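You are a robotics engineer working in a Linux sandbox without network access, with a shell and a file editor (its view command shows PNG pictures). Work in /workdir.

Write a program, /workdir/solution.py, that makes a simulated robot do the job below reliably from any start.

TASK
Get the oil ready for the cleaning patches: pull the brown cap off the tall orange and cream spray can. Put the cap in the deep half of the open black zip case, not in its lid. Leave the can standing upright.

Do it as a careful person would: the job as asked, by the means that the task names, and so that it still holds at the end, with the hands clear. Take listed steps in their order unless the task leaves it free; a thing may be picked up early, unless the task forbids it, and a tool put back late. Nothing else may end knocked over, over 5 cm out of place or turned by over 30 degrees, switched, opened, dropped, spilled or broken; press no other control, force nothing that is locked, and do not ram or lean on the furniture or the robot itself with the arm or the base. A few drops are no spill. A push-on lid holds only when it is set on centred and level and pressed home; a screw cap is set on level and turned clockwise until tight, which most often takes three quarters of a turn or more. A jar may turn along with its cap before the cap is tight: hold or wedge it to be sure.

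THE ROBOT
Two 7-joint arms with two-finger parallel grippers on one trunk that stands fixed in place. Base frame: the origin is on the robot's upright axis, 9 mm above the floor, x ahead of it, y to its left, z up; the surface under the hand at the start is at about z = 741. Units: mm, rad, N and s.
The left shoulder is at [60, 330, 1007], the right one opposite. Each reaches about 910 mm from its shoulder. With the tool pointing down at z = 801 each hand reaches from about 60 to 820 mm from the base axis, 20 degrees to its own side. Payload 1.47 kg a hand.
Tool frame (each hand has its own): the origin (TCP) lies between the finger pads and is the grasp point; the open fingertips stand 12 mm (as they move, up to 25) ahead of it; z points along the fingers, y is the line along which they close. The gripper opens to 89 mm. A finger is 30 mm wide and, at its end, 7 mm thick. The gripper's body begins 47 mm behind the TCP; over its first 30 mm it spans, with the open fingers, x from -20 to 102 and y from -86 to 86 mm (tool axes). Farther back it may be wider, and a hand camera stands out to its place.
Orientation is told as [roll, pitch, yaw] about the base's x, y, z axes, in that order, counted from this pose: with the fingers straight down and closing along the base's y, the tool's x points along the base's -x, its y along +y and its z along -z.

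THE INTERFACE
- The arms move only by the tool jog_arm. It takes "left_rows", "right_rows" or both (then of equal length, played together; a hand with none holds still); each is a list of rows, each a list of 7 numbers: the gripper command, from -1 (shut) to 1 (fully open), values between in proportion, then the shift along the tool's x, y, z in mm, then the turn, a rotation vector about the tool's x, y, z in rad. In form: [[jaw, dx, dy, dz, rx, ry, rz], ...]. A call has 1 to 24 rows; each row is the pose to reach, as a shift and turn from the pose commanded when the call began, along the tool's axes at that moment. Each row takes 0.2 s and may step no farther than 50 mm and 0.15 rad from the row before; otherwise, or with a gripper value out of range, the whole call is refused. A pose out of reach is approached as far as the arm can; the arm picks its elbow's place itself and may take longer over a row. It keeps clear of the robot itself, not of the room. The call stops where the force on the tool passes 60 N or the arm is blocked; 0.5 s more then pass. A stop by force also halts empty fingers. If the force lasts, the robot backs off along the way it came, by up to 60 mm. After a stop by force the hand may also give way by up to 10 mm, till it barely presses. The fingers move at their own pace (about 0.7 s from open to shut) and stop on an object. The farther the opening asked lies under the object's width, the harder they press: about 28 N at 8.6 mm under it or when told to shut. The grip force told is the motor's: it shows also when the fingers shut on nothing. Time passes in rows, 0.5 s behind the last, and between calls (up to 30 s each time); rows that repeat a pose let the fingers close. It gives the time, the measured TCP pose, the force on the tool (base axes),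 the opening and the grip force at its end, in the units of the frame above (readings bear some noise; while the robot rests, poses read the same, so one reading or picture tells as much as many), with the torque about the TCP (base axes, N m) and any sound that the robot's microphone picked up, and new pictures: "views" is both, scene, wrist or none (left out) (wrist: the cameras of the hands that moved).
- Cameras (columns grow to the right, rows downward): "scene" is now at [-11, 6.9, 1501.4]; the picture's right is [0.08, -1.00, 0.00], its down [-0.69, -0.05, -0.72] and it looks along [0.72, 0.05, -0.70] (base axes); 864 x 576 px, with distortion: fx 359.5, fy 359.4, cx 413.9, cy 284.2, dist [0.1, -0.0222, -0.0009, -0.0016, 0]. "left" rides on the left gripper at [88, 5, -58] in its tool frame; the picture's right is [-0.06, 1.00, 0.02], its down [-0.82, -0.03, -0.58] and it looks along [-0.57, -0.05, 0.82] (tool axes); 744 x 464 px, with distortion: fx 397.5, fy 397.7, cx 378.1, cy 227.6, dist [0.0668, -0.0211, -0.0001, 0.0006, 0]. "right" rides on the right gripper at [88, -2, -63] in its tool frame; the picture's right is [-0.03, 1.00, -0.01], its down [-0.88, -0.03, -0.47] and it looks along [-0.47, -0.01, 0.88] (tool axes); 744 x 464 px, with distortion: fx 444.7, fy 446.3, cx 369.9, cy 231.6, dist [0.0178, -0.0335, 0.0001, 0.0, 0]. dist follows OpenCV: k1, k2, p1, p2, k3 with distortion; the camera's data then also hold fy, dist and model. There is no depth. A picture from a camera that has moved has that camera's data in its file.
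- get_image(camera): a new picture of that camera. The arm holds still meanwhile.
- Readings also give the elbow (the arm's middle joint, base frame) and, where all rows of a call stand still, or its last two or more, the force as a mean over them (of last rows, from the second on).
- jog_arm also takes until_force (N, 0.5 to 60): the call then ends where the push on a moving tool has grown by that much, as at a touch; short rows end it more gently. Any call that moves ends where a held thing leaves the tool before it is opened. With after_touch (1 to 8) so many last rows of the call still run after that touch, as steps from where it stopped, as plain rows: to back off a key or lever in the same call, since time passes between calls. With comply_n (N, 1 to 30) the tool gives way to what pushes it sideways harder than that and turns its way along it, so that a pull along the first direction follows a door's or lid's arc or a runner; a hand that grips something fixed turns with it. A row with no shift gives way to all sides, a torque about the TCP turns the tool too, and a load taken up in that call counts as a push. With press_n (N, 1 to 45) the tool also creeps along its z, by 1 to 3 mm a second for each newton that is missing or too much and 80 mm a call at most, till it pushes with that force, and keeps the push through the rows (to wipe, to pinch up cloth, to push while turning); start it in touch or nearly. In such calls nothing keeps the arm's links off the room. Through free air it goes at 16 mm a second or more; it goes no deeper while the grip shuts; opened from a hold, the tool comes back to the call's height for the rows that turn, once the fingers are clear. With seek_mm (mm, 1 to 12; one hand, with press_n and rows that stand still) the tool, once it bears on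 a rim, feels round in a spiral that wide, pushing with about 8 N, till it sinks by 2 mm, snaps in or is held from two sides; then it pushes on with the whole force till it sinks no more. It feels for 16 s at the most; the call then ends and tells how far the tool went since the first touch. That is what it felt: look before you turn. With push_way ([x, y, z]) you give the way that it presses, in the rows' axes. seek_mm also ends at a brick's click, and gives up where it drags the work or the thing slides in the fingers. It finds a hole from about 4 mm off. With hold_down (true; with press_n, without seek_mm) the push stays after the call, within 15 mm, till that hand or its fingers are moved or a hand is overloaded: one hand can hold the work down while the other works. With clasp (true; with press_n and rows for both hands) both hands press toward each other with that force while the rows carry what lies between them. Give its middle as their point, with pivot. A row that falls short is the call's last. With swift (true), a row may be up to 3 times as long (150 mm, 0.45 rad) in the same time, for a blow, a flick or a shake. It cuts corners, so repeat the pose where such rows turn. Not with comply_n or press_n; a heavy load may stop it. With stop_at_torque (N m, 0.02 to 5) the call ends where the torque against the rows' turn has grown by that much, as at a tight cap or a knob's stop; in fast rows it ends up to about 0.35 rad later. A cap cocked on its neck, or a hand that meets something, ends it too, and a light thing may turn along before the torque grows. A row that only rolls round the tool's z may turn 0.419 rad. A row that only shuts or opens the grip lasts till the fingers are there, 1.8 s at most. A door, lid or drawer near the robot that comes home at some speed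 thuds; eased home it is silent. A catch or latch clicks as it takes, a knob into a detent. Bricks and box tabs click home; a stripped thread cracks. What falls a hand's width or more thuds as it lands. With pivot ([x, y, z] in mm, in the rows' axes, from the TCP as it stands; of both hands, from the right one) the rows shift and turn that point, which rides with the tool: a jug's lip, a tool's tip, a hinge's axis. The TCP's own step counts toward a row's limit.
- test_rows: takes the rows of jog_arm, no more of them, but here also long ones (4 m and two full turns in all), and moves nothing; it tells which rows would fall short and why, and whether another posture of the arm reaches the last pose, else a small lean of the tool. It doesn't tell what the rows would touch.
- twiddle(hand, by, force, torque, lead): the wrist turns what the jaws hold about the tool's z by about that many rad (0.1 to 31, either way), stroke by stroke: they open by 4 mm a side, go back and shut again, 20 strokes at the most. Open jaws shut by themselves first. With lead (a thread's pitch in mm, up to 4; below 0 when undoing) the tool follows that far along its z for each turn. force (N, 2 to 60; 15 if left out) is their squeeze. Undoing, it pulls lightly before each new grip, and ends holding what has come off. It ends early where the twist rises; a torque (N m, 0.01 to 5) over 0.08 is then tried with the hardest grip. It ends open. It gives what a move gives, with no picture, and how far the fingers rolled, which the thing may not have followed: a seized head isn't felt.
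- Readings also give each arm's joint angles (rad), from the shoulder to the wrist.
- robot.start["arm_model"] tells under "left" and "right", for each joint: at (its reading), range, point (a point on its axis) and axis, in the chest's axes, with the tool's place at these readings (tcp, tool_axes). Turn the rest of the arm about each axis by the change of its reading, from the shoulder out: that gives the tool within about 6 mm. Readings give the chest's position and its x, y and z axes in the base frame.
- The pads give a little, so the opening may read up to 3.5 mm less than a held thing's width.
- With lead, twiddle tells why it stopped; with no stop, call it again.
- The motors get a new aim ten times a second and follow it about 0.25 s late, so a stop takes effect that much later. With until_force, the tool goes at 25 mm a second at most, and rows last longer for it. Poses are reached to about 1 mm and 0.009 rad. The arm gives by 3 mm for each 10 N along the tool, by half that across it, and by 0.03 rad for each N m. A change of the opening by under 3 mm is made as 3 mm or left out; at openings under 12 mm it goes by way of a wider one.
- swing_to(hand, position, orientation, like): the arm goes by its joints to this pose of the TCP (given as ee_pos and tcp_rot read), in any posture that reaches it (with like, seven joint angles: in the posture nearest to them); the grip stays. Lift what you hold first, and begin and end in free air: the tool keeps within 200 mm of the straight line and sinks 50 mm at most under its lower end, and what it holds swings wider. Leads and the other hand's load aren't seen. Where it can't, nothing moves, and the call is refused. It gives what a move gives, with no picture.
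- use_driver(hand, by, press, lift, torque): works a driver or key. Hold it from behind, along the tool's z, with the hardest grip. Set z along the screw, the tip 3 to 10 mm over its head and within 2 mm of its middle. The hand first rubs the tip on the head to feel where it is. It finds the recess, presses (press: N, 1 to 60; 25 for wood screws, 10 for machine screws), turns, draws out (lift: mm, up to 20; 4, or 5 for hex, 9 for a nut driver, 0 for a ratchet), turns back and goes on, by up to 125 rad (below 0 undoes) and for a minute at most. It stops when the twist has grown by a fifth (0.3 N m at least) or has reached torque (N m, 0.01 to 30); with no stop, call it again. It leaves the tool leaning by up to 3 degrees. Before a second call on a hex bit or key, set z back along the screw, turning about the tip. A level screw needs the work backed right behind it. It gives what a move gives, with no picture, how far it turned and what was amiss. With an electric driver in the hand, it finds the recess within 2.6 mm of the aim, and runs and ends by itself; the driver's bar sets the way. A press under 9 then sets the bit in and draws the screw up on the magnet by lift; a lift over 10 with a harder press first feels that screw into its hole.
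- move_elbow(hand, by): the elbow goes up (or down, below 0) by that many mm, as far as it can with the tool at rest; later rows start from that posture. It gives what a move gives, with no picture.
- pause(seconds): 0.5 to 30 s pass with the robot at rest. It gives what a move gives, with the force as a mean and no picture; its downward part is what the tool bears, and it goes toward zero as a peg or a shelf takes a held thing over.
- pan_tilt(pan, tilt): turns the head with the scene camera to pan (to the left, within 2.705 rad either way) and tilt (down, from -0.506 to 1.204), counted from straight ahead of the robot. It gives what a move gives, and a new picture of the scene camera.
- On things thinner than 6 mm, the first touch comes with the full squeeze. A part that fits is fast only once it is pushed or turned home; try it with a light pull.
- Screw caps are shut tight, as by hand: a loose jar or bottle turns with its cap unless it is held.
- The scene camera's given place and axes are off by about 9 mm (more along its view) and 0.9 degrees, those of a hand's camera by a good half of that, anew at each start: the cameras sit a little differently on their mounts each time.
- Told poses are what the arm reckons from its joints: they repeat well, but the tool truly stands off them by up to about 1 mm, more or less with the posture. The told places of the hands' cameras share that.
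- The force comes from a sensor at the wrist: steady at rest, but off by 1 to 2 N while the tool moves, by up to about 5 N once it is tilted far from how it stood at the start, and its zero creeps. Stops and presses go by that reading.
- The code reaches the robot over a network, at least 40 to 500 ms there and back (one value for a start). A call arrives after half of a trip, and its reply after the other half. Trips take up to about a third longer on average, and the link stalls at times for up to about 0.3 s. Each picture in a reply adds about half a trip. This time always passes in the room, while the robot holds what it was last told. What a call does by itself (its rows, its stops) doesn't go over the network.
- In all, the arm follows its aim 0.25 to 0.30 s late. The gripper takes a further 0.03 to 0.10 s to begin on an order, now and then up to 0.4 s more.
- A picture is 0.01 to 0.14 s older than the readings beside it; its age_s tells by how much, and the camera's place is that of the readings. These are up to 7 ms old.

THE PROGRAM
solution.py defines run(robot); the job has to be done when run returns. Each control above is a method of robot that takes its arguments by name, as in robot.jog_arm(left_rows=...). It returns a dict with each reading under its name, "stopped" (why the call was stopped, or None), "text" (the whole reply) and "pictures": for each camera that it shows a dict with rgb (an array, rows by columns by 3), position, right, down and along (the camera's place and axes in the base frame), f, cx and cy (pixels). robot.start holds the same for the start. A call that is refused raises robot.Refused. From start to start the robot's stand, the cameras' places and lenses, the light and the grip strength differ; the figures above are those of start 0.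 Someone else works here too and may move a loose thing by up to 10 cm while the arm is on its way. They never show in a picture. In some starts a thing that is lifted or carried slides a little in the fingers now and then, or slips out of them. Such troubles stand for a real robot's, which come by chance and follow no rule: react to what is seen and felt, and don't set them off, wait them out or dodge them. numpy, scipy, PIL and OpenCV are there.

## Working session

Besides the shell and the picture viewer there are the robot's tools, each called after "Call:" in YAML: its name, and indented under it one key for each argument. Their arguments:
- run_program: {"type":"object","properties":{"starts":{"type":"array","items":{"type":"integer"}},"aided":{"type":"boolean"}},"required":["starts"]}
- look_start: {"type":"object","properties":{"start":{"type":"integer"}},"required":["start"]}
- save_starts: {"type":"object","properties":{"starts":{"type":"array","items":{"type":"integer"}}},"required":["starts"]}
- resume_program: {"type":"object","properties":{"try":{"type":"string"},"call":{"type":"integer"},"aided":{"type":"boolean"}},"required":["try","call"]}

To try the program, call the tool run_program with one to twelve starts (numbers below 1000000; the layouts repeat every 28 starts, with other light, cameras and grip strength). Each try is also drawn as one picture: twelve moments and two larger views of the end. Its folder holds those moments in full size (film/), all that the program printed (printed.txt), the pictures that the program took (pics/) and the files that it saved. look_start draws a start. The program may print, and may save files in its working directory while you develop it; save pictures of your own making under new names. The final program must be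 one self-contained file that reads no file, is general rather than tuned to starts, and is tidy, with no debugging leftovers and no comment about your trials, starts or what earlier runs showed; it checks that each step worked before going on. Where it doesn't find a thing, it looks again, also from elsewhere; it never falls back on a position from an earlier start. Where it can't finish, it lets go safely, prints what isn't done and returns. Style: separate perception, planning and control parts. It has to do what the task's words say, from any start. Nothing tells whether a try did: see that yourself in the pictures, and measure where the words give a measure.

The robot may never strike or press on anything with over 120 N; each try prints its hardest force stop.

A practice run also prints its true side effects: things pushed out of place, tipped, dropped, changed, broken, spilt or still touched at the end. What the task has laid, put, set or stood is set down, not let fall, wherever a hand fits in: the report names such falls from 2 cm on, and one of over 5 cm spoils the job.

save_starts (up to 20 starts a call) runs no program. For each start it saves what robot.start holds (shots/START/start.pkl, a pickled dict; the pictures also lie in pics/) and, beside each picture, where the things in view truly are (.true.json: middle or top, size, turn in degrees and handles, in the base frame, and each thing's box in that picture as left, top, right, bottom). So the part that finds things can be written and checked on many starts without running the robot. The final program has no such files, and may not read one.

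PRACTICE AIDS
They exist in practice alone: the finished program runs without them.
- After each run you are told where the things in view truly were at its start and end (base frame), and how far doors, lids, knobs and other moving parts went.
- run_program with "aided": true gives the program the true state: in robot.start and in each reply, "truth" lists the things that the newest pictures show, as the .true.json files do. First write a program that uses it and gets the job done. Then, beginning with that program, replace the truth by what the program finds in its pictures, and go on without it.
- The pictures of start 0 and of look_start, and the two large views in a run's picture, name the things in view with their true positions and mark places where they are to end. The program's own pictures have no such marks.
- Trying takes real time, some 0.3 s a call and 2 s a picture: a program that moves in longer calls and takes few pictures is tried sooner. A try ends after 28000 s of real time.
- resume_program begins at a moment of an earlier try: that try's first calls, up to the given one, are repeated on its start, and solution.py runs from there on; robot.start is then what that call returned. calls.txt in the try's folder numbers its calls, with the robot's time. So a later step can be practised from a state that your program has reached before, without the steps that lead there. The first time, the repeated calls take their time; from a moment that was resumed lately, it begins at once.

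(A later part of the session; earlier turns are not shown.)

```bash
cd /workdir && ls -la . src dev && cat src/a_head.py src/b_perc.py
```

```text
.:
total 44
drwxr-xr-x  8 agent agent 4096 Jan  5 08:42 .
drwxr-xr-x 22 root  root  4096 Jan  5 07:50 ..
drwxr-xr-x  2 agent agent 4096 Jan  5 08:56 dev
drwxr-xr-x  2 agent agent 4096 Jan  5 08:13 pics
drwxr-xr-x 17 agent agent 4096 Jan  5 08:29 runs
drwxr-xr-x 18 agent agent 4096 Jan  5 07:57 shots
-rw-r--r--  1 agent agent 6188 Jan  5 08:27 solution.py
drwxr-xr-x  2 agent agent 4096 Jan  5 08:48 src
drwxr-xr-x  3 agent agent 4096 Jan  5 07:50 start0

dev:
total 68
drwxr-xr-x 2 agent agent 4096 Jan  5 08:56 .
drwxr-xr-x 8 agent agent 4096 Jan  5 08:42 ..
-rw-r--r-- 1 agent agent 1934 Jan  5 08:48 common.py
-rw-r--r-- 1 agent agent 1101 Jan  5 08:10 e1.py
-rw-r--r-- 1 agent agent 3180 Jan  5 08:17 e2.py
-rw-r--r-- 1 agent agent 3875 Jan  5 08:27 e3.py
-rw-r--r-- 1 agent agent 1404 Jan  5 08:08 kin.py
-rw-r--r-- 1 agent agent 2313 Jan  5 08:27 lib0.py
-rw-r--r-- 1 agent agent  421 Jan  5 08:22 mont.py
-rw-r--r-- 1 agent agent  794 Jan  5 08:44 offs.pkl
-rw-r--r-- 1 agent agent 1690 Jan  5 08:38 t1.py
-rw-r--r-- 1 agent agent  637 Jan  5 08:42 t2.py
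-rw-r--r-- 1 agent agent  816 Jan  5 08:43 t3.py
-rw-r--r-- 1 agent agent 1688 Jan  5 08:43 t4.py
-rw-r--r-- 1 agent agent 1691 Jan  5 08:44 t5.py
-rw-r--r-- 1 agent agent 2205 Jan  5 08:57 t6.py
-rw-r--r-- 1 agent agent  847 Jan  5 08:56 t7.py

src:
total 36
drwxr-xr-x 2 agent agent  4096 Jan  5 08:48 .
drwxr-xr-x 8 agent agent  4096 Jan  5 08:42 ..
-rw-r--r-- 1 agent agent  3743 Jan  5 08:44 a_head.py
-rw-r--r-- 1 agent agent 12742 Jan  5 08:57 b_perc.py
-rw-r--r-- 1 agent agent  6241 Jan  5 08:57 c_perc2.py
"""Pull the cap off the oil can, put it in the deep half of the zip case, stand the can back.

The right hand brings the can to a free spot that both arms reach and holds it there. The left hand
pulls the cap off and sets it on the level place inside the case, the lid of the patch tin. The right
hand then stands the can back where it was. Lengths are in mm, angles in rad, in the base frame.
"""
from dataclasses import dataclass, replace

import cv2
import numpy as np
from scipy import ndimage
from scipy.optimize import least_squares
from scipy.spatial.transform import Rotation

# Rough sizes of the things. Their places, heights included, are measured at each start.
RADIUS = 25.8                   # of the can and of its cap
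BODY_LENGTH = 131.5             # from the can's foot to the seat of its cap
CAP_LENGTH = 46.0
TIN_RADIUS = 37.5
TIN_HEIGHT = 31.0               # of its lid over the bench
CASE_HALF = 155.0               # side of each square half of the case
BENCH_Z = 748.0                 # where searches begin; good to about 2 cm
BENCH_AREA = ((200.0, 1060.0), (-640.0, 560.0))

SHOULDER = {"left": np.array([60.0, 330.0, 1007.0]), "right": np.array([60.0, -330.0, 1007.0])}
UP = np.array([0.0, 0.0, 1.0])
TOOL_DOWN = np.diag([-1.0, 1.0, -1.0])


class Trouble(Exception):
    """A step did not work out as planned."""


# ======================================================================================================
# Geometry
# ======================================================================================================

def unit(v):
    return v / np.maximum(np.linalg.norm(v, axis=-1, keepdims=True), 1e-9)


def heading(yaw):
    """The level unit vector, or vectors, at this angle from the base's x."""
    return np.stack([np.cos(yaw), np.sin(yaw), np.zeros_like(yaw)], axis=-1)


def bearing(v):
    return float(np.arctan2(v[1], v[0]))


def flat_distance(a, b):
    return np.linalg.norm((a - b)[..., :2], axis=-1)


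def at_height(point, z):
    return np.array([point[0], point[1], z])


def turn(rotvec):
    return Rotation.from_rotvec(rotvec).as_matrix()


def turn_between(a, b):
    """The smallest rotation that takes direction a to direction b."""
    normal = np.cross(a, b)
    return turn(unit(normal) * np.arctan2(np.linalg.norm(normal), a @ b))


def around(point, reach):
    """The square area about a point."""
    return (point[0] - reach, point[0] + reach), (point[1] - reach, point[1] + reach)


def level_grid(area, z, step):
    """Points that cover an area at one height; rows go with x, columns with y."""
    x, y = np.meshgrid(*(np.arange(low, high + step / 2, step) for low, high in area), indexing="ij")
    return np.stack([x, y, np.full_like(x, z)], axis=-1)


@dataclass(frozen=True)
class Pose:
    """A tool's place and its axes, as columns."""
    place: np.ndarray
    axes: np.ndarray

    def shifted(self, by):
        return Pose(self.place + by, self.axes)


@dataclass(frozen=True)
class Cylinder:
    """The can, its cap or the tin's lid: the middle of its foot end and the way to its other end."""
    foot: np.ndarray
    axis: np.ndarray
    length: float
    radius: float = RADIUS

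    def at(self, height):
        return self.foot + height * self.axis

    @property
    def middle(self):
        return self.at(self.length / 2)

    @property
    def top(self):
        return self.at(self.length)

    @property
    def upright(self):
        return self.axis[2] > 0.9

    def relative_to(self, pose):
        return replace(self, foot=pose.axes.T @ (self.foot - pose.place), axis=pose.axes.T @ self.axis)

    def carried_by(self, pose):
        return replace(self, foot=pose.axes @ self.foot + pose.place, axis=pose.axes @ self.axis)


# ======================================================================================================
# Perception
# ======================================================================================================

LIGHT, WARMTH, REDNESS = range(3)
LIGHTER, DARKER, WARMER = np.array([[1.0, 0.0, 0.0], [-1.0, 0.0, 0.0], [0.0, 1.0, 0.0]])
WHOLE = (0.0, np.inf)


def tones(rgb):
    """Log brightness, red over blue and red over green. Their differences ignore exposure and cast."""
    red, green, blue = np.moveaxis(rgb + 10.0, -1, 0)
    return np.log(np.stack([(red + green + blue) / 3, red / blue, red / green], axis=-1))


def ramp(value, low, high):
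    return np.clip((value - low) / (high - low), 0.0, 1.0)


class View:
    """A picture with its camera's model."""

    def __init__(self, picture):
        self.rgb = cv2.GaussianBlur(np.asarray(picture["rgb"], np.float32), (0, 0), 0.7)
        self.eye = np.asarray(picture["position"], float)
        self.axes = np.array([picture["right"], picture["down"], picture["along"]], float)
        self.focal = np.array([picture["f"], picture.get("fy", picture["f"])])
        self.centre = np.array([picture["cx"], picture["cy"]])
        self.dist = np.asarray(picture.get("dist", np.zeros(5)), float)

    def project(self, points):
        local = (points - self.eye) @ self.axes.T
        depth = np.maximum(local[..., 2], 1e-3)
        x, y = np.clip(local[..., 0] / depth, -9, 9), np.clip(local[..., 1] / depth, -9, 9)
        k1, k2, p1, p2, k3 = self.dist
        r2 = np.minimum(x * x + y * y, 2.5)     # the lens model only holds within the picture
        gain = 1 + r2 * (k1 + r2 * (k2 + r2 * k3))
        bent = [x * gain + 2 * p1 * x * y + p2 * (r2 + 2 * x * x),
                y * gain + 2 * p2 * x * y + p1 * (r2 + 2 * y * y)]
        return np.stack(bent, axis=-1) * self.focal + self.centre

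    def shows(self, pixels, margin=2):
        size = np.array(self.rgb.shape[1::-1])
        return np.all((pixels >= margin) & (pixels < size - 1 - margin), axis=-1)

    def colours(self, pixels):
        """Colours at a two-dimensional array of pixels."""
        return cv2.remap(self.rgb, pixels.astype(np.float32), None, cv2.INTER_LINEAR,
                         borderMode=cv2.BORDER_REPLICATE)

    def tones_at(self, points):
        """Tones at a two-dimensional array of points, and which of the points are in the picture."""
        pixels = self.project(points)
        return tones(self.colours(pixels)), self.shows(pixels)

    def pixels_per_mm(self, point):
        return self.focal[0] / np.linalg.norm(point - self.eye)


def facing(view, foot, axis):
    """Unit vectors across a cylinder's axis: toward the camera, and sideways as it sees them."""
    side = unit(np.cross(axis, view.eye - foot))
    return np.cross(side, axis), side


# ---- Coarse search: try a shape at many places and see where the colours suit it ----------------------

def masked_mean(values, mask, otherwise):
    count = mask.sum(axis=1)
    return np.where(count > 0, (values * mask).sum(axis=1) / np.maximum(count, 1), otherwise)


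def probe(view, feet, axes, heights):
    """Look at many trial cylinders at some heights along them.

    Gives, by trial and height, the tone of the wall, how well the wall stands out as warmer than what
    lies to both sides of it, and whether it is in the picture.
    """
    front, side = (v[:, None] for v in facing(view, feet, axes))
    spine = feet[:, None] + np.asarray(heights, float)[:, None] * axes[:, None]
    wall, seen = view.tones_at(spine + RADIUS * front)
    steps = []
    for way in (-side, side):
        inner, _ = view.tones_at(spine + RADIUS * (0.78 * way + 0.62 * front))
        outer, _ = view.tones_at(spine + RADIUS * 1.28 * way)
        step = inner - outer
        steps.append(ramp(step[..., WARMTH], 0.0, 0.3) * ramp(np.linalg.norm(step, axis=-1), 0.1, 0.45))
        wall = wall + inner
    return wall / 3, (np.minimum(*steps) + np.mean(steps, axis=0)) / 2, seen


def past_end(view, ends, outward):
    """Tones just beyond the outline of cylinders' ends, tones just within it, and which are in view."""
    front, _ = facing(view, ends, outward)
    sight = unit(ends - view.eye)
    along = np.sum(sight * outward, axis=-1, keepdims=True)
    rim = ends + RADIUS * front * np.sign(along)
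    away = unit(outward - along * sight)
    both, seen = view.tones_at(np.stack([rim + 9 * away, rim - 9 * away], axis=1))
    return both[:, 0], both[:, 1], seen.all(axis=1)


def can_likeness(view, feet, axes, length):
    """From 0 to 1: a brown foot, a cream label and, at full length, a brown cap, on a cooler ground."""
    foot, label, cap = slice(0, 2), slice(2, 7), slice(7, 10)
    wall, stands_out, seen = probe(view, feet, axes, [12, 22, 54, 66, 82, 100, 118, 143, 154, 166])
    cream = [masked_mean(wall[:, label, tone], seen[:, label], 0.0)[:, None] for tone in (LIGHT, REDNESS)]
    brown = ramp(cream[0] - wall[..., LIGHT], 0.05, 0.5) * ramp(wall[..., REDNESS] - cream[1], -0.1, 0.25)
    even = 1 - ramp(np.abs(cream[0] - wall[..., LIGHT]), 0.15, 0.6)
    marks = [masked_mean((stands_out * even)[:, label], seen[:, label], 0.0),
             masked_mean((brown * (0.5 + 0.5 * stands_out))[:, foot], seen[:, foot], 0.3) * 0.75 + 0.25]
    if length > BODY_LENGTH:
        marks.append(masked_mean((stands_out * brown)[:, cap], seen[:, cap], 0.7))
    return np.prod(marks, axis=0) ** (1 / len(marks))


def cap_likeness(view, feet, axes, length):
    """From 0 to 1: an evenly brown body that stands out from its ground on all sides."""
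    wall, stands_out, seen = probe(view, feet, axes, length * np.array([0.2, 0.5, 0.8]))
    tone = wall.mean(axis=1)
    neutral = np.median(tones(view.rgb[::8, ::8]), axis=(0, 1))
    marks = [stands_out.mean(axis=1) * seen.all(axis=1),
             ramp(tone[:, REDNESS] - neutral[REDNESS], 0.15, 0.55),
             1 - ramp(np.ptp(wall[..., LIGHT], axis=1), 0.1, 0.7)]
    for ends, outward in ((feet, -axes), (feet + length * axes, axes)):
        outer, inner, visible = past_end(view, ends, outward)
        marks.append(np.where(visible, ramp((inner - outer)[:, REDNESS], -0.02, 0.3), 0.3))
    return np.prod(marks, axis=0) ** 0.4


def search(view, likeness, length, middles, ways):
    """The best of all cylinders with one of these middles and one of these axes, and its likeness."""
    middles = middles.reshape(-1, 3)
    middles = middles[view.shows(view.project(middles), margin=-80)]
    best, best_mark = None, 0.0
    for axis in ways:
        for first in range(0, len(middles), 20000):
            feet = middles[first:first + 20000] - axis * length / 2
            marks = likeness(view, feet, np.broadcast_to(axis, feet.shape), length)
            if marks.max() > best_mark:
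                best, best_mark = Cylinder(feet[marks.argmax()], axis, length), float(marks.max())
    return best, best_mark


# ---- Fine fit: draw a cylinder's outline onto the edges in the picture --------------------------------

def outline(view, body, part=WHOLE):
    """Pixels on a cylinder's outline between two heights along it, and the outward direction at each."""
    front, side = facing(view, body.foot, body.axis)
    graze = np.arccos(min(body.radius / max((view.eye - body.foot) @ front, 1e-6), 1.0))
    eye_height = (view.eye - body.foot) @ body.axis
    near, far = np.linspace(-graze, graze, 20), np.linspace(graze, 2 * np.pi - graze, 20)
    rims = [near if eye_height > 0 else far, near if eye_height < body.length else far]
    walls = np.arange(3.0, body.length - 2, 3.0)
    heights = np.concatenate([np.repeat([0.0, body.length], 20), walls, walls])[:, None]
    angles = np.concatenate([*rims, np.repeat([-graze, graze], len(walls))])[:, None]
    spokes = np.cos(angles) * front + np.sin(angles) * side
    points = body.at(heights) + body.radius * spokes
    tangents = np.where((heights > 0) & (heights < body.length), body.axis, np.cross(body.axis, spokes))
    pixels = view.project(points)
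    normals = unit(view.project(points + 0.1 * tangents) - pixels)[:, ::-1] * [1, -1]
    normals *= np.sign(np.sum(normals * (pixels - view.project(body.middle)), axis=1, keepdims=True))
    used = (heights[:, 0] >= part[0]) & (heights[:, 0] <= part[1])
    return pixels[used], normals[used]


def nearest_edges(view, pixels, normals, reach, inside):
    """Along each normal, the offset to the clearest edge that has the given tone inside, and its weight."""
    offsets = np.arange(-reach - 4, reach + 4.1, 0.5)
    lines = pixels[:, None] + offsets[:, None] * normals[:, None]
    beside = (normals[:, ::-1] * [1, -1])[:, None]
    rgb = np.mean([view.colours(lines + k * beside) for k in (-3, -1.5, 0, 1.5, 3)], axis=0)
    slope = np.linalg.norm(ndimage.gaussian_filter1d(rgb, 2.0, axis=1, order=1), axis=-1)
    level = ndimage.uniform_filter1d(rgb.mean(axis=-1), 25, axis=1) + 15
    profile = ndimage.gaussian_filter1d(tones(rgb) @ inside, 2.0, axis=1)
    fall = np.roll(profile, 6, axis=1) - np.roll(profile, -6, axis=1)
    strength = np.sqrt(slope / level) * ramp(fall, 0.02, 0.3) * view.shows(lines, margin=4)
    strength *= (np.abs(offsets) <= reach) * (1 - 0.3 * (offsets / reach) ** 2)
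    return offsets[strength.argmax(axis=1)], ramp(strength.max(axis=1), 0.01, 0.08)


def snap(view, outline_for, unknowns, widest, inside):
    """Find the small change that lays an outline on edges at most widest pixels away.

    Gives the change and the share of the outline, as far as that is in view, that then lies on an edge.
    """
    def misfit(change, edges, normals, weights, scale):
        gaps = np.sum((outline_for(change)[0] - edges) * normals, axis=1)
        return np.concatenate([weights * scale * np.arctan(gaps / scale), 0.15 * change])

    change = np.zeros(unknowns)
    for reach in (widest, *np.geomspace(widest, 3.0, 5)):
        pixels, normals = outline_for(change)
        offsets, weights = nearest_edges(view, pixels, normals, reach, inside)
        edges = pixels + offsets[:, None] * normals
        change = least_squares(misfit, change, args=(edges, normals, weights, reach / 3), max_nfev=15).x
    pixels, normals = outline_for(change)
    offsets, weights = nearest_edges(view, pixels, normals, 7.0, inside)
    visible = view.shows(pixels, margin=6)
    on_edge = visible & (np.abs(offsets) <= 2.5) & (weights > 0.3)
    return change, on_edge.sum() / max(visible.sum(), len(pixels) / 4)


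def fit(view, guess, slack, tilts=(), part=WHOLE, inside=WARMER):
    """Fit a cylinder to the picture, from a guess that is good to about slack mm.

    It may shift freely and turn about the given axes. Gives the cylinder and its share on edges.
    """
    tilts = np.reshape(tilts, (-1, 3))

    def moved(change):
        axis = turn(change[3:] @ tilts / 60) @ guess.axis
        return replace(guess, foot=guess.middle + change[:3] - axis * guess.length / 2, axis=axis)

    widest = max(slack * view.pixels_per_mm(guess.middle), 4.0)
    change, share = snap(view, lambda c: outline(view, moved(c), part), 3 + len(tilts), widest, inside)
    return moved(change), share


def find_cylinder(view, likeness, length, ground, lying):
    """The can or cap that stands, or lies, on one of the points given as ground, and a mark for it."""
    ways = heading(np.radians(np.arange(0, 360, 10) if length > CAP_LENGTH else np.arange(0, 180, 20)))
    middles = ground + (RADIUS if lying else length / 2) * UP
    guess, mark = search(view, likeness, length, middles, ways if lying else [UP])
    if mark < 0.5:
        return None, 0.0
    body, share = fit(view, guess, 12.0, tilts=[UP] if lying else ())
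    mark = likeness(view, body.foot[None], body.axis[None], length)[0]
    plausible = abs(body.middle[2] - guess.middle[2]) < 40
    return (body, share + 0.2 * mark) if plausible and share > 0.6 and mark > 0.45 else (None, 0.0)


def find_can(view, length, ground, postures=(False, True)):
    """The can, with or without its cap as the length says, standing or lying; None if not in view."""
    found = [find_cylinder(view, can_likeness, length, ground, lying) for lying in postures]
    return max(found, key=lambda pair: pair[1])[0]


def find_cap(view, ground, postures=(False, True)):
    """The cap, standing or lying; None if not in view."""
    found = [find_cylinder(view, cap_likeness, CAP_LENGTH, ground, lying) for lying in postures]
    return max(found, key=lambda pair: pair[1])[0]


def newly_brown(before, after, ground):
    """Those points of the ground over which a later view from the same place has turned redder."""
    points = ground + RADIUS * UP
    return ground[(after.tones_at(points)[0] - before.tones_at(points)[0])[..., REDNESS] > 0.15]
```

```bash
cd /workdir && cat src/c_perc2.py && cat dev/common.py
```

```text
# ---- A hand camera's true place, from the open fingertips that it sees --------------------------------

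def fingertip_edges(gap):
    """Points on the outline of the open fingertips in the tool frame, and points just off each."""
    edges = [((-14.5, 0, -6), (-14.5, 0, 8), (-1, 0, 0), 6), ((-12, 0, 11), (12, 0, 11), (0, 0, 1), 10),
             ((15, 2.5, 11), (15, 6, 11), (0, 0, 1), 5), ((15, 7, 9), (15, 7, -2), (0, 1, 0), 8)]
    points = np.concatenate([np.linspace(first, last, n) for first, last, _, n in edges]) + [0, gap / 2, 0]
    along = np.concatenate([[np.subtract(last, first)] * n for first, last, _, n in edges])
    outward = np.concatenate([[way] * n for _, _, way, n in edges])
    return [np.concatenate([part, part * [1, -1, 1]]) for part in (points, unit(along), outward)]


def camera_error(view, gap):
    """What to add to the told place of a camera that is given in the tool frame, and the fit's share."""
    points, along, outward = fingertip_edges(gap)
    pixels = view.project(points)
    normals = unit(view.project(points + along) - pixels)[:, ::-1] * [1, -1]
    normals *= np.sign(np.sum(normals * (view.project(points + outward) - pixels), axis=1, keepdims=True))
    across = np.arange(-13.0, 13.1)
    shifts = np.stack(np.meshgrid(across, across, 2 * across), axis=-1).reshape(-1, 3) @ view.axes
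    trials = view.project(points + shifts[:, None])
    step = (tones(view.colours(trials + 4 * normals)) - tones(view.colours(trials - 4 * normals)))[..., LIGHT]
    shift = shifts[np.where(view.shows(trials), ramp(step, 0.1, 0.9), 0.4).sum(axis=1).argmax()]
    change, share = snap(view, lambda c: (view.project(points + shift + c), normals), 3, 6.0, DARKER)
    return -(shift + change), share


# ---- The bench seen from straight above: the case, the tin in it and free room ------------------------

@dataclass(frozen=True)
class Case:
    """The middle of the case's deep half, and the bearing from its lid to there."""
    middle: np.ndarray
    yaw: float


def square_outline(middle, yaw):
    """Points round a half of the case, with their outward normals."""
    normals = np.repeat(heading(yaw + np.arange(4) * np.pi / 2), 13, axis=0)
    spread = np.tile(np.linspace(-0.38, 0.38, 13), 4)[:, None] * np.cross(UP, normals)
    return middle + CASE_HALF * (normals / 2 + spread), normals


def outline_marks(light, step, points, normals, reach, contrast):
    """At each cell of a plan, the share of an outline about it at which the light rises outward."""
    size = int(np.abs(points[:, :2]).max() / step + reach / step + 2)
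    padded = np.pad(light, size, constant_values=np.nan)

    def seen_from(offset):
        row, column = np.rint(offset[:2] / step).astype(int) + size
        return padded[row:row + light.shape[0], column:column + light.shape[1]]

    total = np.zeros_like(light)
    for point, normal in zip(points, normals):
        rise = seen_from(point + reach * normal) - seen_from(point - reach * normal)
        total += np.nan_to_num(np.clip(rise / contrast, -1.0, 1.0))
    return total / len(points)


def plan_of(view, area, z, step):
    """A grid of points at one height and the light seen at each; not a number where out of view."""
    grid = level_grid(area, z, step)
    tone, seen = view.tones_at(grid)
    return grid, np.where(seen, ndimage.gaussian_filter(tone[..., LIGHT], 0.7), np.nan)


def peak(marks):
    return np.unravel_index(np.argmax(marks), marks.shape)


def find_case(view, area, z):
    """The open case is two dark-rimmed squares side by side; the deep half is the darker one."""
    step = 4.0
    grid, light = plan_of(view, area, z, step)
    best, best_mark = None, 0.6
    for yaw in np.radians(np.arange(0, 180, 4)):
        halves = [way * CASE_HALF / 2 * heading(yaw) for way in (1, -1)]
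        points, normals = np.concatenate([square_outline(half, yaw) for half in halves], axis=1)
        outer = np.abs(points @ heading(yaw)) > 5
        marks = outline_marks(light, step, points[outer], normals[outer], 7.0, 0.4)
        if marks.max() > best_mark:
            best, best_mark = grid[peak(marks)] + halves, marks.max()
    if best is None:
        return None
    deep, lid = sorted(best, key=lambda half: np.nanpercentile(light[flat_distance(grid, half) < 60], 30))
    return Case(deep, bearing(deep - lid))


def find_tin(view, near, reach):
    """The tin's lid, a level disc lighter than the case's lining, within reach of a point."""
    step = 1.5
    spokes = heading(np.linspace(0, 2 * np.pi, 40, endpoint=False))
    best, best_mark = None, 0.45
    for rise in np.linspace(-0.14, 0.14, 9) * (view.eye[2] - near[2]):
        grid, light = plan_of(view, around(near, reach + TIN_RADIUS + 5), near[2] + rise, step)
        marks = outline_marks(light, step, TIN_RADIUS * spokes, -spokes, 2.5, 0.2)
        if marks.max() > best_mark:
            best, best_mark = grid[peak(marks)], marks.max()
    if best is None:
        return None
    lid, share = fit(view, Cylinder(best, UP, 0.0, TIN_RADIUS), 3.0, inside=LIGHTER)
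    return lid.foot if share > 0.55 and flat_distance(lid.foot, near) < reach else None


def find_deep_half(view, case):
    """The case again, from a near view of the dark square of its deep half; None if that is not there."""
    step = 2.0
    grid, light = plan_of(view, around(case.middle, CASE_HALF), case.middle[2], step)
    best, best_mark = None, 0.35
    for yaw in case.yaw + np.radians(np.arange(-12, 13, 4)):
        marks = outline_marks(light, step, *square_outline(np.zeros(3), yaw), 9.0, 0.8)
        marks[flat_distance(grid, case.middle) > 55] = 0.0
        if marks.max() > best_mark:
            best, best_mark = Case(grid[peak(marks)], yaw), marks.max()
    return best


def free_room(view, z):
    """A grid of points on the bench, and how far each lies from any dark thing or marked edge."""
    step = 4.0
    grid = level_grid(BENCH_AREA, z, step)
    tone, seen = view.tones_at(grid)
    edges = np.linalg.norm([ndimage.gaussian_gradient_magnitude(tone[..., k], 1.2) for k in range(3)], axis=0)
    dark = tone[..., LIGHT] < np.percentile(tone[..., LIGHT][seen], 80) - 0.9
    return grid, step * ndimage.distance_transform_edt(seen & (edges < 0.07) & ~dark)


import pickle, json, glob, time, sys
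import numpy as np
np.set_printoptions(precision=1,suppress=True,linewidth=220)
exec(''.join(open(f).read() for f in sorted(glob.glob('/workdir/src/*.py'))))
RUNS=[0,1,2,4,5,6,7,8,9,10,11,12]
def load(path):
    r=pickle.load(open(path,'rb')); return View(list(r['pictures'].values())[0]), r
def tr(things,name):
    t=[t for t in things if t['name']==name and 'centre' in t]
    return np.array([*t[0]['centre'][:2],t[0]['foot_top_z'][0]]) if t else None
def start_truth(i): return json.load(open(f'/workdir/shots/{i}/pics/000_scene.true.json'))['things']
def draw(view,*bodies):
    im=(255*(view.rgb/255)**0.7).astype('u1').copy()
    for k,b in enumerate(bodies):
        if b is None: continue
        for p in outline(view,b)[0]: cv2.circle(im,tuple(int(round(x)) for x in p),1,[(0,255,0),(255,0,255),(0,255,255)][k%3],-1)
    return im
def montage(ims,cols,w,out='/workdir/pics/v.png'):
    from PIL import Image
    h=int(w*ims[0].shape[0]/ims[0].shape[1]); W=Image.new('RGB',(w*cols,h*((len(ims)+cols-1)//cols)))
    for j,x in enumerate(ims): W.paste(Image.fromarray(x).resize((w,h)),((j%cols)*w,(j//cols)*h))
    W.save(out)
def mount(i,h):
    s=pickle.load(open(f'/workdir/shots/{i}/start.pkl','rb')); v0=View(s['pictures'][h])
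    R=Rotation.from_euler('xyz',s[h+'_tcp_rot']).as_matrix()@TOOL_DOWN
    return R.T@(v0.eye-s[h+'_ee_pos']), v0.axes@R
def tool_of(i,h,v):
    e,C=mount(i,h); Rt=v.axes.T@C; return Pose(v.eye-Rt@e,Rt)
def calib(i,h,paths):
    e,C=mount(i,h); pics=[list(pickle.load(open(p,'rb'))['pictures'].values())[0] for p in paths]
    pics.append(pickle.load(open(f'/workdir/shots/{i}/start.pkl','rb'))['pictures'][h])
    p=dict(pics[0],rgb=np.max([q['rgb'] for q in pics],axis=0),position=e,right=C[0],down=C[1],along=C[2])
    return camera_error(View(p),88.8)
def loadc(i,h,path,err):
    v,r=load(path); T=tool_of(i,h,v); v.eye=v.eye+T.axes@err; return v,r,T
```

```bash
cd /workdir && cat dev/lib0.py dev/e3.py dev/kin.py dev/t6.py dev/mont.py
```

```text
import pickle
import numpy as np
from scipy.spatial.transform import Rotation as Rot
np.set_printoptions(precision=2, suppress=True, linewidth=200)
R0 = np.diag([-1., 1, -1])
def rpy(r, p, y): return Rot.from_euler('xyz', [r, p, y]).as_matrix() @ R0
def to_rpy(R): return Rot.from_matrix(R @ R0).as_euler('xyz')
def side(yaw, pitch): return rpy(0, -(np.pi / 2 - pitch), yaw)
class Bot:
    def __init__(s, robot):
        s.r = robot; s.last = robot.start; s.jaw = {'left': 1., 'right': 1.}; s.n = 0
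    def pose(s, h): return np.array(s.last[h + '_ee_pos'], float), rpy(*s.last[h + '_tcp_rot'])
    def rows(s, h, p, R, step=40, turn=0.13):
        p0, Ra = s.pose(h)
        if R is None: R = Ra
        d = Ra.T @ (np.array(p) - p0); w = Rot.from_matrix(Ra.T @ R).as_rotvec()
        n = int(max(1, np.ceil(np.linalg.norm(d) / step), np.ceil(np.linalg.norm(w) / turn)))
        return [[s.jaw[h], *map(float, d * k / n), *map(float, w * k / n)] for k in range(1, n + 1)]
    def move(s, h, p, R=None, step=40, **kw):
        if R is None: R = s.pose(h)[1]
        for _ in range(6):
            rows = s.rows(h, p, R, step)
            s.last = s.r.jog_arm(**{h + '_rows': rows[:24]}, **kw)
            if len(rows) <= 24 or s.last['stopped']: break
        s.say(h, 'move')
    def grip(s, h, j):
        s.jaw[h] = j
        s.last = s.r.jog_arm(**{h + '_rows': [[j, 0, 0, 0, 0, 0, 0]] * 2}); s.say(h, 'grip')
    def say(s, h, t):
        L = s.last
        print(t, h, L['time_s'], L[h + '_ee_pos'], L[h + '_tcp_rot'], 'F', L[h + '_force'], 'T', L[h+'_wrist_torque'], 'gap', L[h + '_finger_gap'], L[h + '_finger_force'], 'q', L[h + '_joint angles'], L['stopped'], file=LOG)
        for k in L:
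            if 'sound' in k or 'heard' in k: print('   SOUND', k, L[k], file=LOG)
        tell(L, 'gun oil can', 'gun oil can cap', 'patch tin lid')
    def snap(s, cam, name):
        r = s.r.get_image(camera=cam)
        pickle.dump(r, open(f'{name}.pkl', 'wb'))
        return r
def thing(r, name, key='centre'):
    return [t for t in r['truth'] if t['name'] == name and key in t][0]

LOG = open('log.txt', 'w', buffering=1)
def tell(r, *names):
    print('   truth', [(t['name'][-7:], t['centre'], t.get('yaw'), t.get('tilt')) for t in r.get('truth', []) if t['name'] in names and 'centre' in t], file=LOG)
def run(robot):
    b = Bot(robot)
    Z = np.array([0, 0, 1.]); P = np.radians(33)
    def getcan(r):
        c = thing(r, 'gun oil can'); can = np.array([*c['centre'][:2], c['foot_top_z'][0]])
        yaw = np.arctan2(can[1] + 330, can[0] - 60)
        return can, np.array([np.cos(yaw), np.sin(yaw), 0]), side(yaw, P)
    def lost(h):
        if b.last[h + '_finger_gap'] < 45 or (b.last['stopped'] and 'force' not in b.last['stopped']):
            print('LOST', h, b.last['stopped']); print(b.last['text'], file=LOG)
            b.snap('scene', 'x1'); b.snap(h, 'x2')
            b.last = robot.pause(seconds=3); b.say(h, 'pause')
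            p, R = b.pose(h); b.move(h, p + 150 * Z - [80, 0, 0])
            b.snap('scene', 'x3'); b.snap(h, 'x4'); b.last = robot.pause(seconds=3); b.say(h, 'pause')
            return True
    can, u, R = getcan(robot.start)
    tin = thing(robot.start, 'patch tin lid')
    b.move('left', [330, 480, 1090], rpy(0, 0, 1.6))
    b.move('right', [430, -520, 1060], side(0, 1.1))
    r = robot.pan_tilt(pan=0, tilt=0.85); pickle.dump(r, open('s0.pkl', 'wb'))
    can, u, R = getcan(r)
    b.move('right', can - 260 * u + 170 * Z, R)
    can, u, R = getcan(b.snap('right', 'b1'))
    for k in range(3):
        b.move('right', can - 130 * u + 135 * Z, R)
        c2, u, R = getcan(b.snap('right', 'b2'))
        if np.linalg.norm(c2 - can) > 3: print('moved at b2', c2 - can); can = c2; continue
        b.move('right', can - 55 * u + 100 * Z, R)
        c2, u, R = getcan(b.snap('right', 'b3'))
        if np.linalg.norm(c2 - can) > 3: print('moved at b3', c2 - can); can = c2; continue
        break
    b.move('right', can + 100 * Z, R, step=15)
    b.grip('right', -1)
    b.snap('right', 'b4')
    if lost('right'): return
    b.move('right', can + 170 * Z, R, step=15)
    if lost('right'): return
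    W = np.array([500, -130, can[2] + 170]); wy = np.radians(40)
    b.move('right', W, side(wy, P), step=25)
    if lost('right'): return
    b.snap('right', 'b5')
    RL = rpy(0, 0, wy + np.pi)
    b.move('left', W + 160 * Z + [-20, 100, 0], RL)
    b.move('left', W + 140 * Z, RL)
    r = b.snap('left', 'c1')
    cap = thing(r, 'gun oil can cap'); top = np.array([*cap['centre'][:2], cap['foot_top_z'][1]])
    b.move('left', top - 14 * Z, RL, step=15)
    b.grip('left', -1)
    for k in range(1, 15):
        b.last = robot.jog_arm(left_rows=[[-1, 0, 0, -3, 0, 0, 0]] * 2); b.say('left', 'pull')
        if k > 1 and b.last['left_force'][2] > -1: break
        f = b.last['left_force'][2]
    print('pull', f, 'grip', b.last['left_finger_force'])
    b.move('left', top + 60 * Z, RL, step=8)
    if lost('left'): return
    b.snap('left', 'c3')
    b.snap('scene', 's2')
    t = np.array([*tin['centre'][:2], tin['foot_top_z'][1]])
    b.move('left', t + [-20, -30, 230], rpy(0, 0.35, np.pi))
    if lost('left'): return
    tin = thing(b.snap('left', 'd1'), 'patch tin lid'); t = np.array([*tin['centre'][:2], tin['foot_top_z'][1]])
    RL = rpy(0, 0, np.pi)
    b.move('left', t + [-10, 0, 130], RL)
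    if lost('left'): return
    tin = thing(b.snap('left', 'd2'), 'patch tin lid'); t = np.array([*tin['centre'][:2], tin['foot_top_z'][1]])
    b.move('left', t + [6, 3, 65], RL)
    if lost('left'): return
    b.snap('left', 'd3')
    b.move('left', t + [6, 3, 15], RL, step=3, until_force=3)
    b.grip('left', 0.45)
    b.move('left', t + [6, 3, 130], RL, step=20)
    b.snap('left', 'd4')
    b.move('left', t + [0, 0, 250], RL)
    if lost('right'): return
    b.move('right', can + 170 * Z, R, step=25)
    if lost('right'): return
    b.move('right', can + 125 * Z, R, step=25)
    b.snap('right', 'b7')
    b.move('right', can + 85 * Z, R, step=2.5, until_force=3)
    b.grip('right', 1)
    b.move('right', can - 60 * u + 110 * Z, R, step=15)
    b.move('right', can - 150 * u + 140 * Z, R)
    b.snap('right', 'b6')
import numpy as np, pickle
from scipy.spatial.transform import Rotation as Rot
from scipy.optimize import least_squares
def fk(m,q,chest=np.array([0,0,1007.])):
    R=np.eye(3); t=np.zeros(3); pts=[]
    for p,a,d in zip(np.array(m['point']),np.array(m['axis']),np.array(q)-m['at']):
        pts.append(R@p+t+chest)
        Ri=Rot.from_rotvec(a/np.linalg.norm(a)*d).as_matrix()
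        t=R@(p-Ri@p)+t; R=R@Ri
    return R@np.array(m['tcp'])+t+chest, R@np.array(m['tool_axes']).T, np.array(pts)
def ik(m,p,R,q0,w=0.5):
    lo,hi=np.array(m['range']).T
    def f(q):
        pp,RR,_=fk(m,q)
        return np.r_[pp-p,300*Rot.from_matrix(R.T@RR).as_rotvec(),w*(q-q0)]
    s=least_squares(f,np.clip(q0,lo+.01,hi-.01),bounds=(lo,hi))
    return s.x,np.linalg.norm(s.fun[:6])
R0=np.diag([-1.,1,-1])
def rpy(r,p,y): return Rot.from_euler('xyz',[r,p,y]).as_matrix()@R0
if __name__=='__main__':
    np.set_printoptions(precision=2,suppress=True,linewidth=200)
    m=pickle.load(open('shots/0/start.pkl','rb'))['arm_model']['right']
    for can in [(901,-243),(933,-218),(883,-62),(700,-270),(500,-200),(450,-150)]:
        for pitch in [20,25,30,35,40,45]:
            yaw=np.arctan2(can[1]+330,can[0]-60)
            R=rpy(0,-np.radians(90-pitch),yaw)
            q,e=ik(m,np.array([*can,850.]),R,np.array([yaw,1.2,0,2.5,0,0.2,-3.0]))
            print(can,pitch,q,round(e,1),fk(m,q)[2][[3,4]].round().tolist())
exec(open('/workdir/dev/common.py').read())
offs=pickle.load(open('dev/offs.pkl','rb')); L=BODY_LENGTH+CAP_LENGTH
I=lambda a: str(np.round(a).astype(int))
for i in RUNS:
    d=f'runs/005_start{i}/'
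    t0=time.time(); e,q=calib(i,'right',[d+'b1.pkl']); s=f'{i:2d} R d{I(e-offs[i])} {q:.2f} '
    v,r=load(d+'s0.pkl'); t=tr(start_truth(i),'gun oil can'); f=find_can(v,L,level_grid(BENCH_AREA,BENCH_Z,5.),[False]); s+=f's{I(f.foot-t)} '
    for n in ('b1','b6','b2'):
        v,r,T=loadc(i,'right',d+n+'.pkl',e); t=tr(r['truth'],'gun oil can'); f=find_can(v,L if n!='b6' else BODY_LENGTH,np.array([level_grid(around(f.foot,150),BENCH_Z+k,4.) for k in (-8,0,8)]),[False]); s+=f'{n}{I(f.foot-t)} '
    v,r,T=loadc(i,'right',d+'b3.pkl',e); f3,q=fit(v,f,5,part=(10,125)); s+=f'b3{I(f3.foot-t)}{q:.2f} '
    for n in ('b4','b5','b7'):
        v,r,T=loadc(i,'right',d+n+'.pkl',e); t=tr(r['truth'],'gun oil can'); f,q=fit(v,Cylinder(T.place-100*UP,UP,L),5,[T.axes[:,1]],part=(10,82)); s+=f'{n}{I((f.middle-t)[:2])} {np.degrees(np.arccos(f.axis[2])):.0f} {q:.2f} '
    print(s)
for i in RUNS:
    d=f'runs/005_start{i}/'; TT=start_truth(i)
    e,q=calib(i,'left',[d+'c1.pkl']); s=f'{i:2d} L {q:.2f} '
    v,r,T=loadc(i,'left',d+'c1.pkl',e); t=tr(r['truth'],'gun oil can cap'); f,q=fit(v,Cylinder(t+[4,3,-8],UP,CAP_LENGTH),10); s+=f'c1{I(f.foot-t)}{q:.2f} '
    v,r=load(d+'s0.pkl'); c=find_case(v,BENCH_AREA,BENCH_Z+31); tc=tr(TT,'cleaning kit case')+31*UP; s+=f'case{I(c.middle-tc)} '
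    for n in ('d1','d2'):
        v,r,T=loadc(i,'left',d+n+'.pkl',e); t=tr(TT,'patch tin lid')+9*UP
        if n=='d1':
            c=find_deep_half(v,c); s+=f'{I((c.middle-tc)[:2])} ' if c else 'None '
        f=find_tin(v,c.middle,45); s+=f'{n}{I(f-t) if f is not None else None} '
    for n in ('d2','d3'):
        v,r,T=loadc(i,'left',d+n+'.pkl',e); t=[np.array(x['centre']) for x in r['truth'] if x['name']=='gun oil can cap'][0]
        f,q=fit(v,Cylinder(T.place-32*UP,UP,CAP_LENGTH),12,part=(0,6)); s+=f'h{I(f.middle-t)} {q:.2f} '
    v,r,T=loadc(i,'left',d+'d4.pkl',e); t=tr(r['truth'],'gun oil can cap'); f=find_cap(v,level_grid(around(t,80),t[2]-3,4.)); s+=f'd4{I(f.foot-t)} {f.upright}' if f else 'None'
    print(s)
import sys,pickle
from PIL import Image
out,cols,w=sys.argv[1],int(sys.argv[2]),int(sys.argv[3]); f=sys.argv[4:]
h=int(w*464/744)
W=Image.new('RGB',(w*cols,h*((len(f)+cols-1)//cols)))
for j,x in enumerate(f):
    if x.endswith('.pkl'):
        im=Image.fromarray(list(pickle.load(open(x,'rb'))['pictures'].values())[0]['rgb'])
    else: im=Image.open(x)
    W.paste(im.resize((w,h)),((j%cols)*w,(j//cols)*h))
W.save(out)
```

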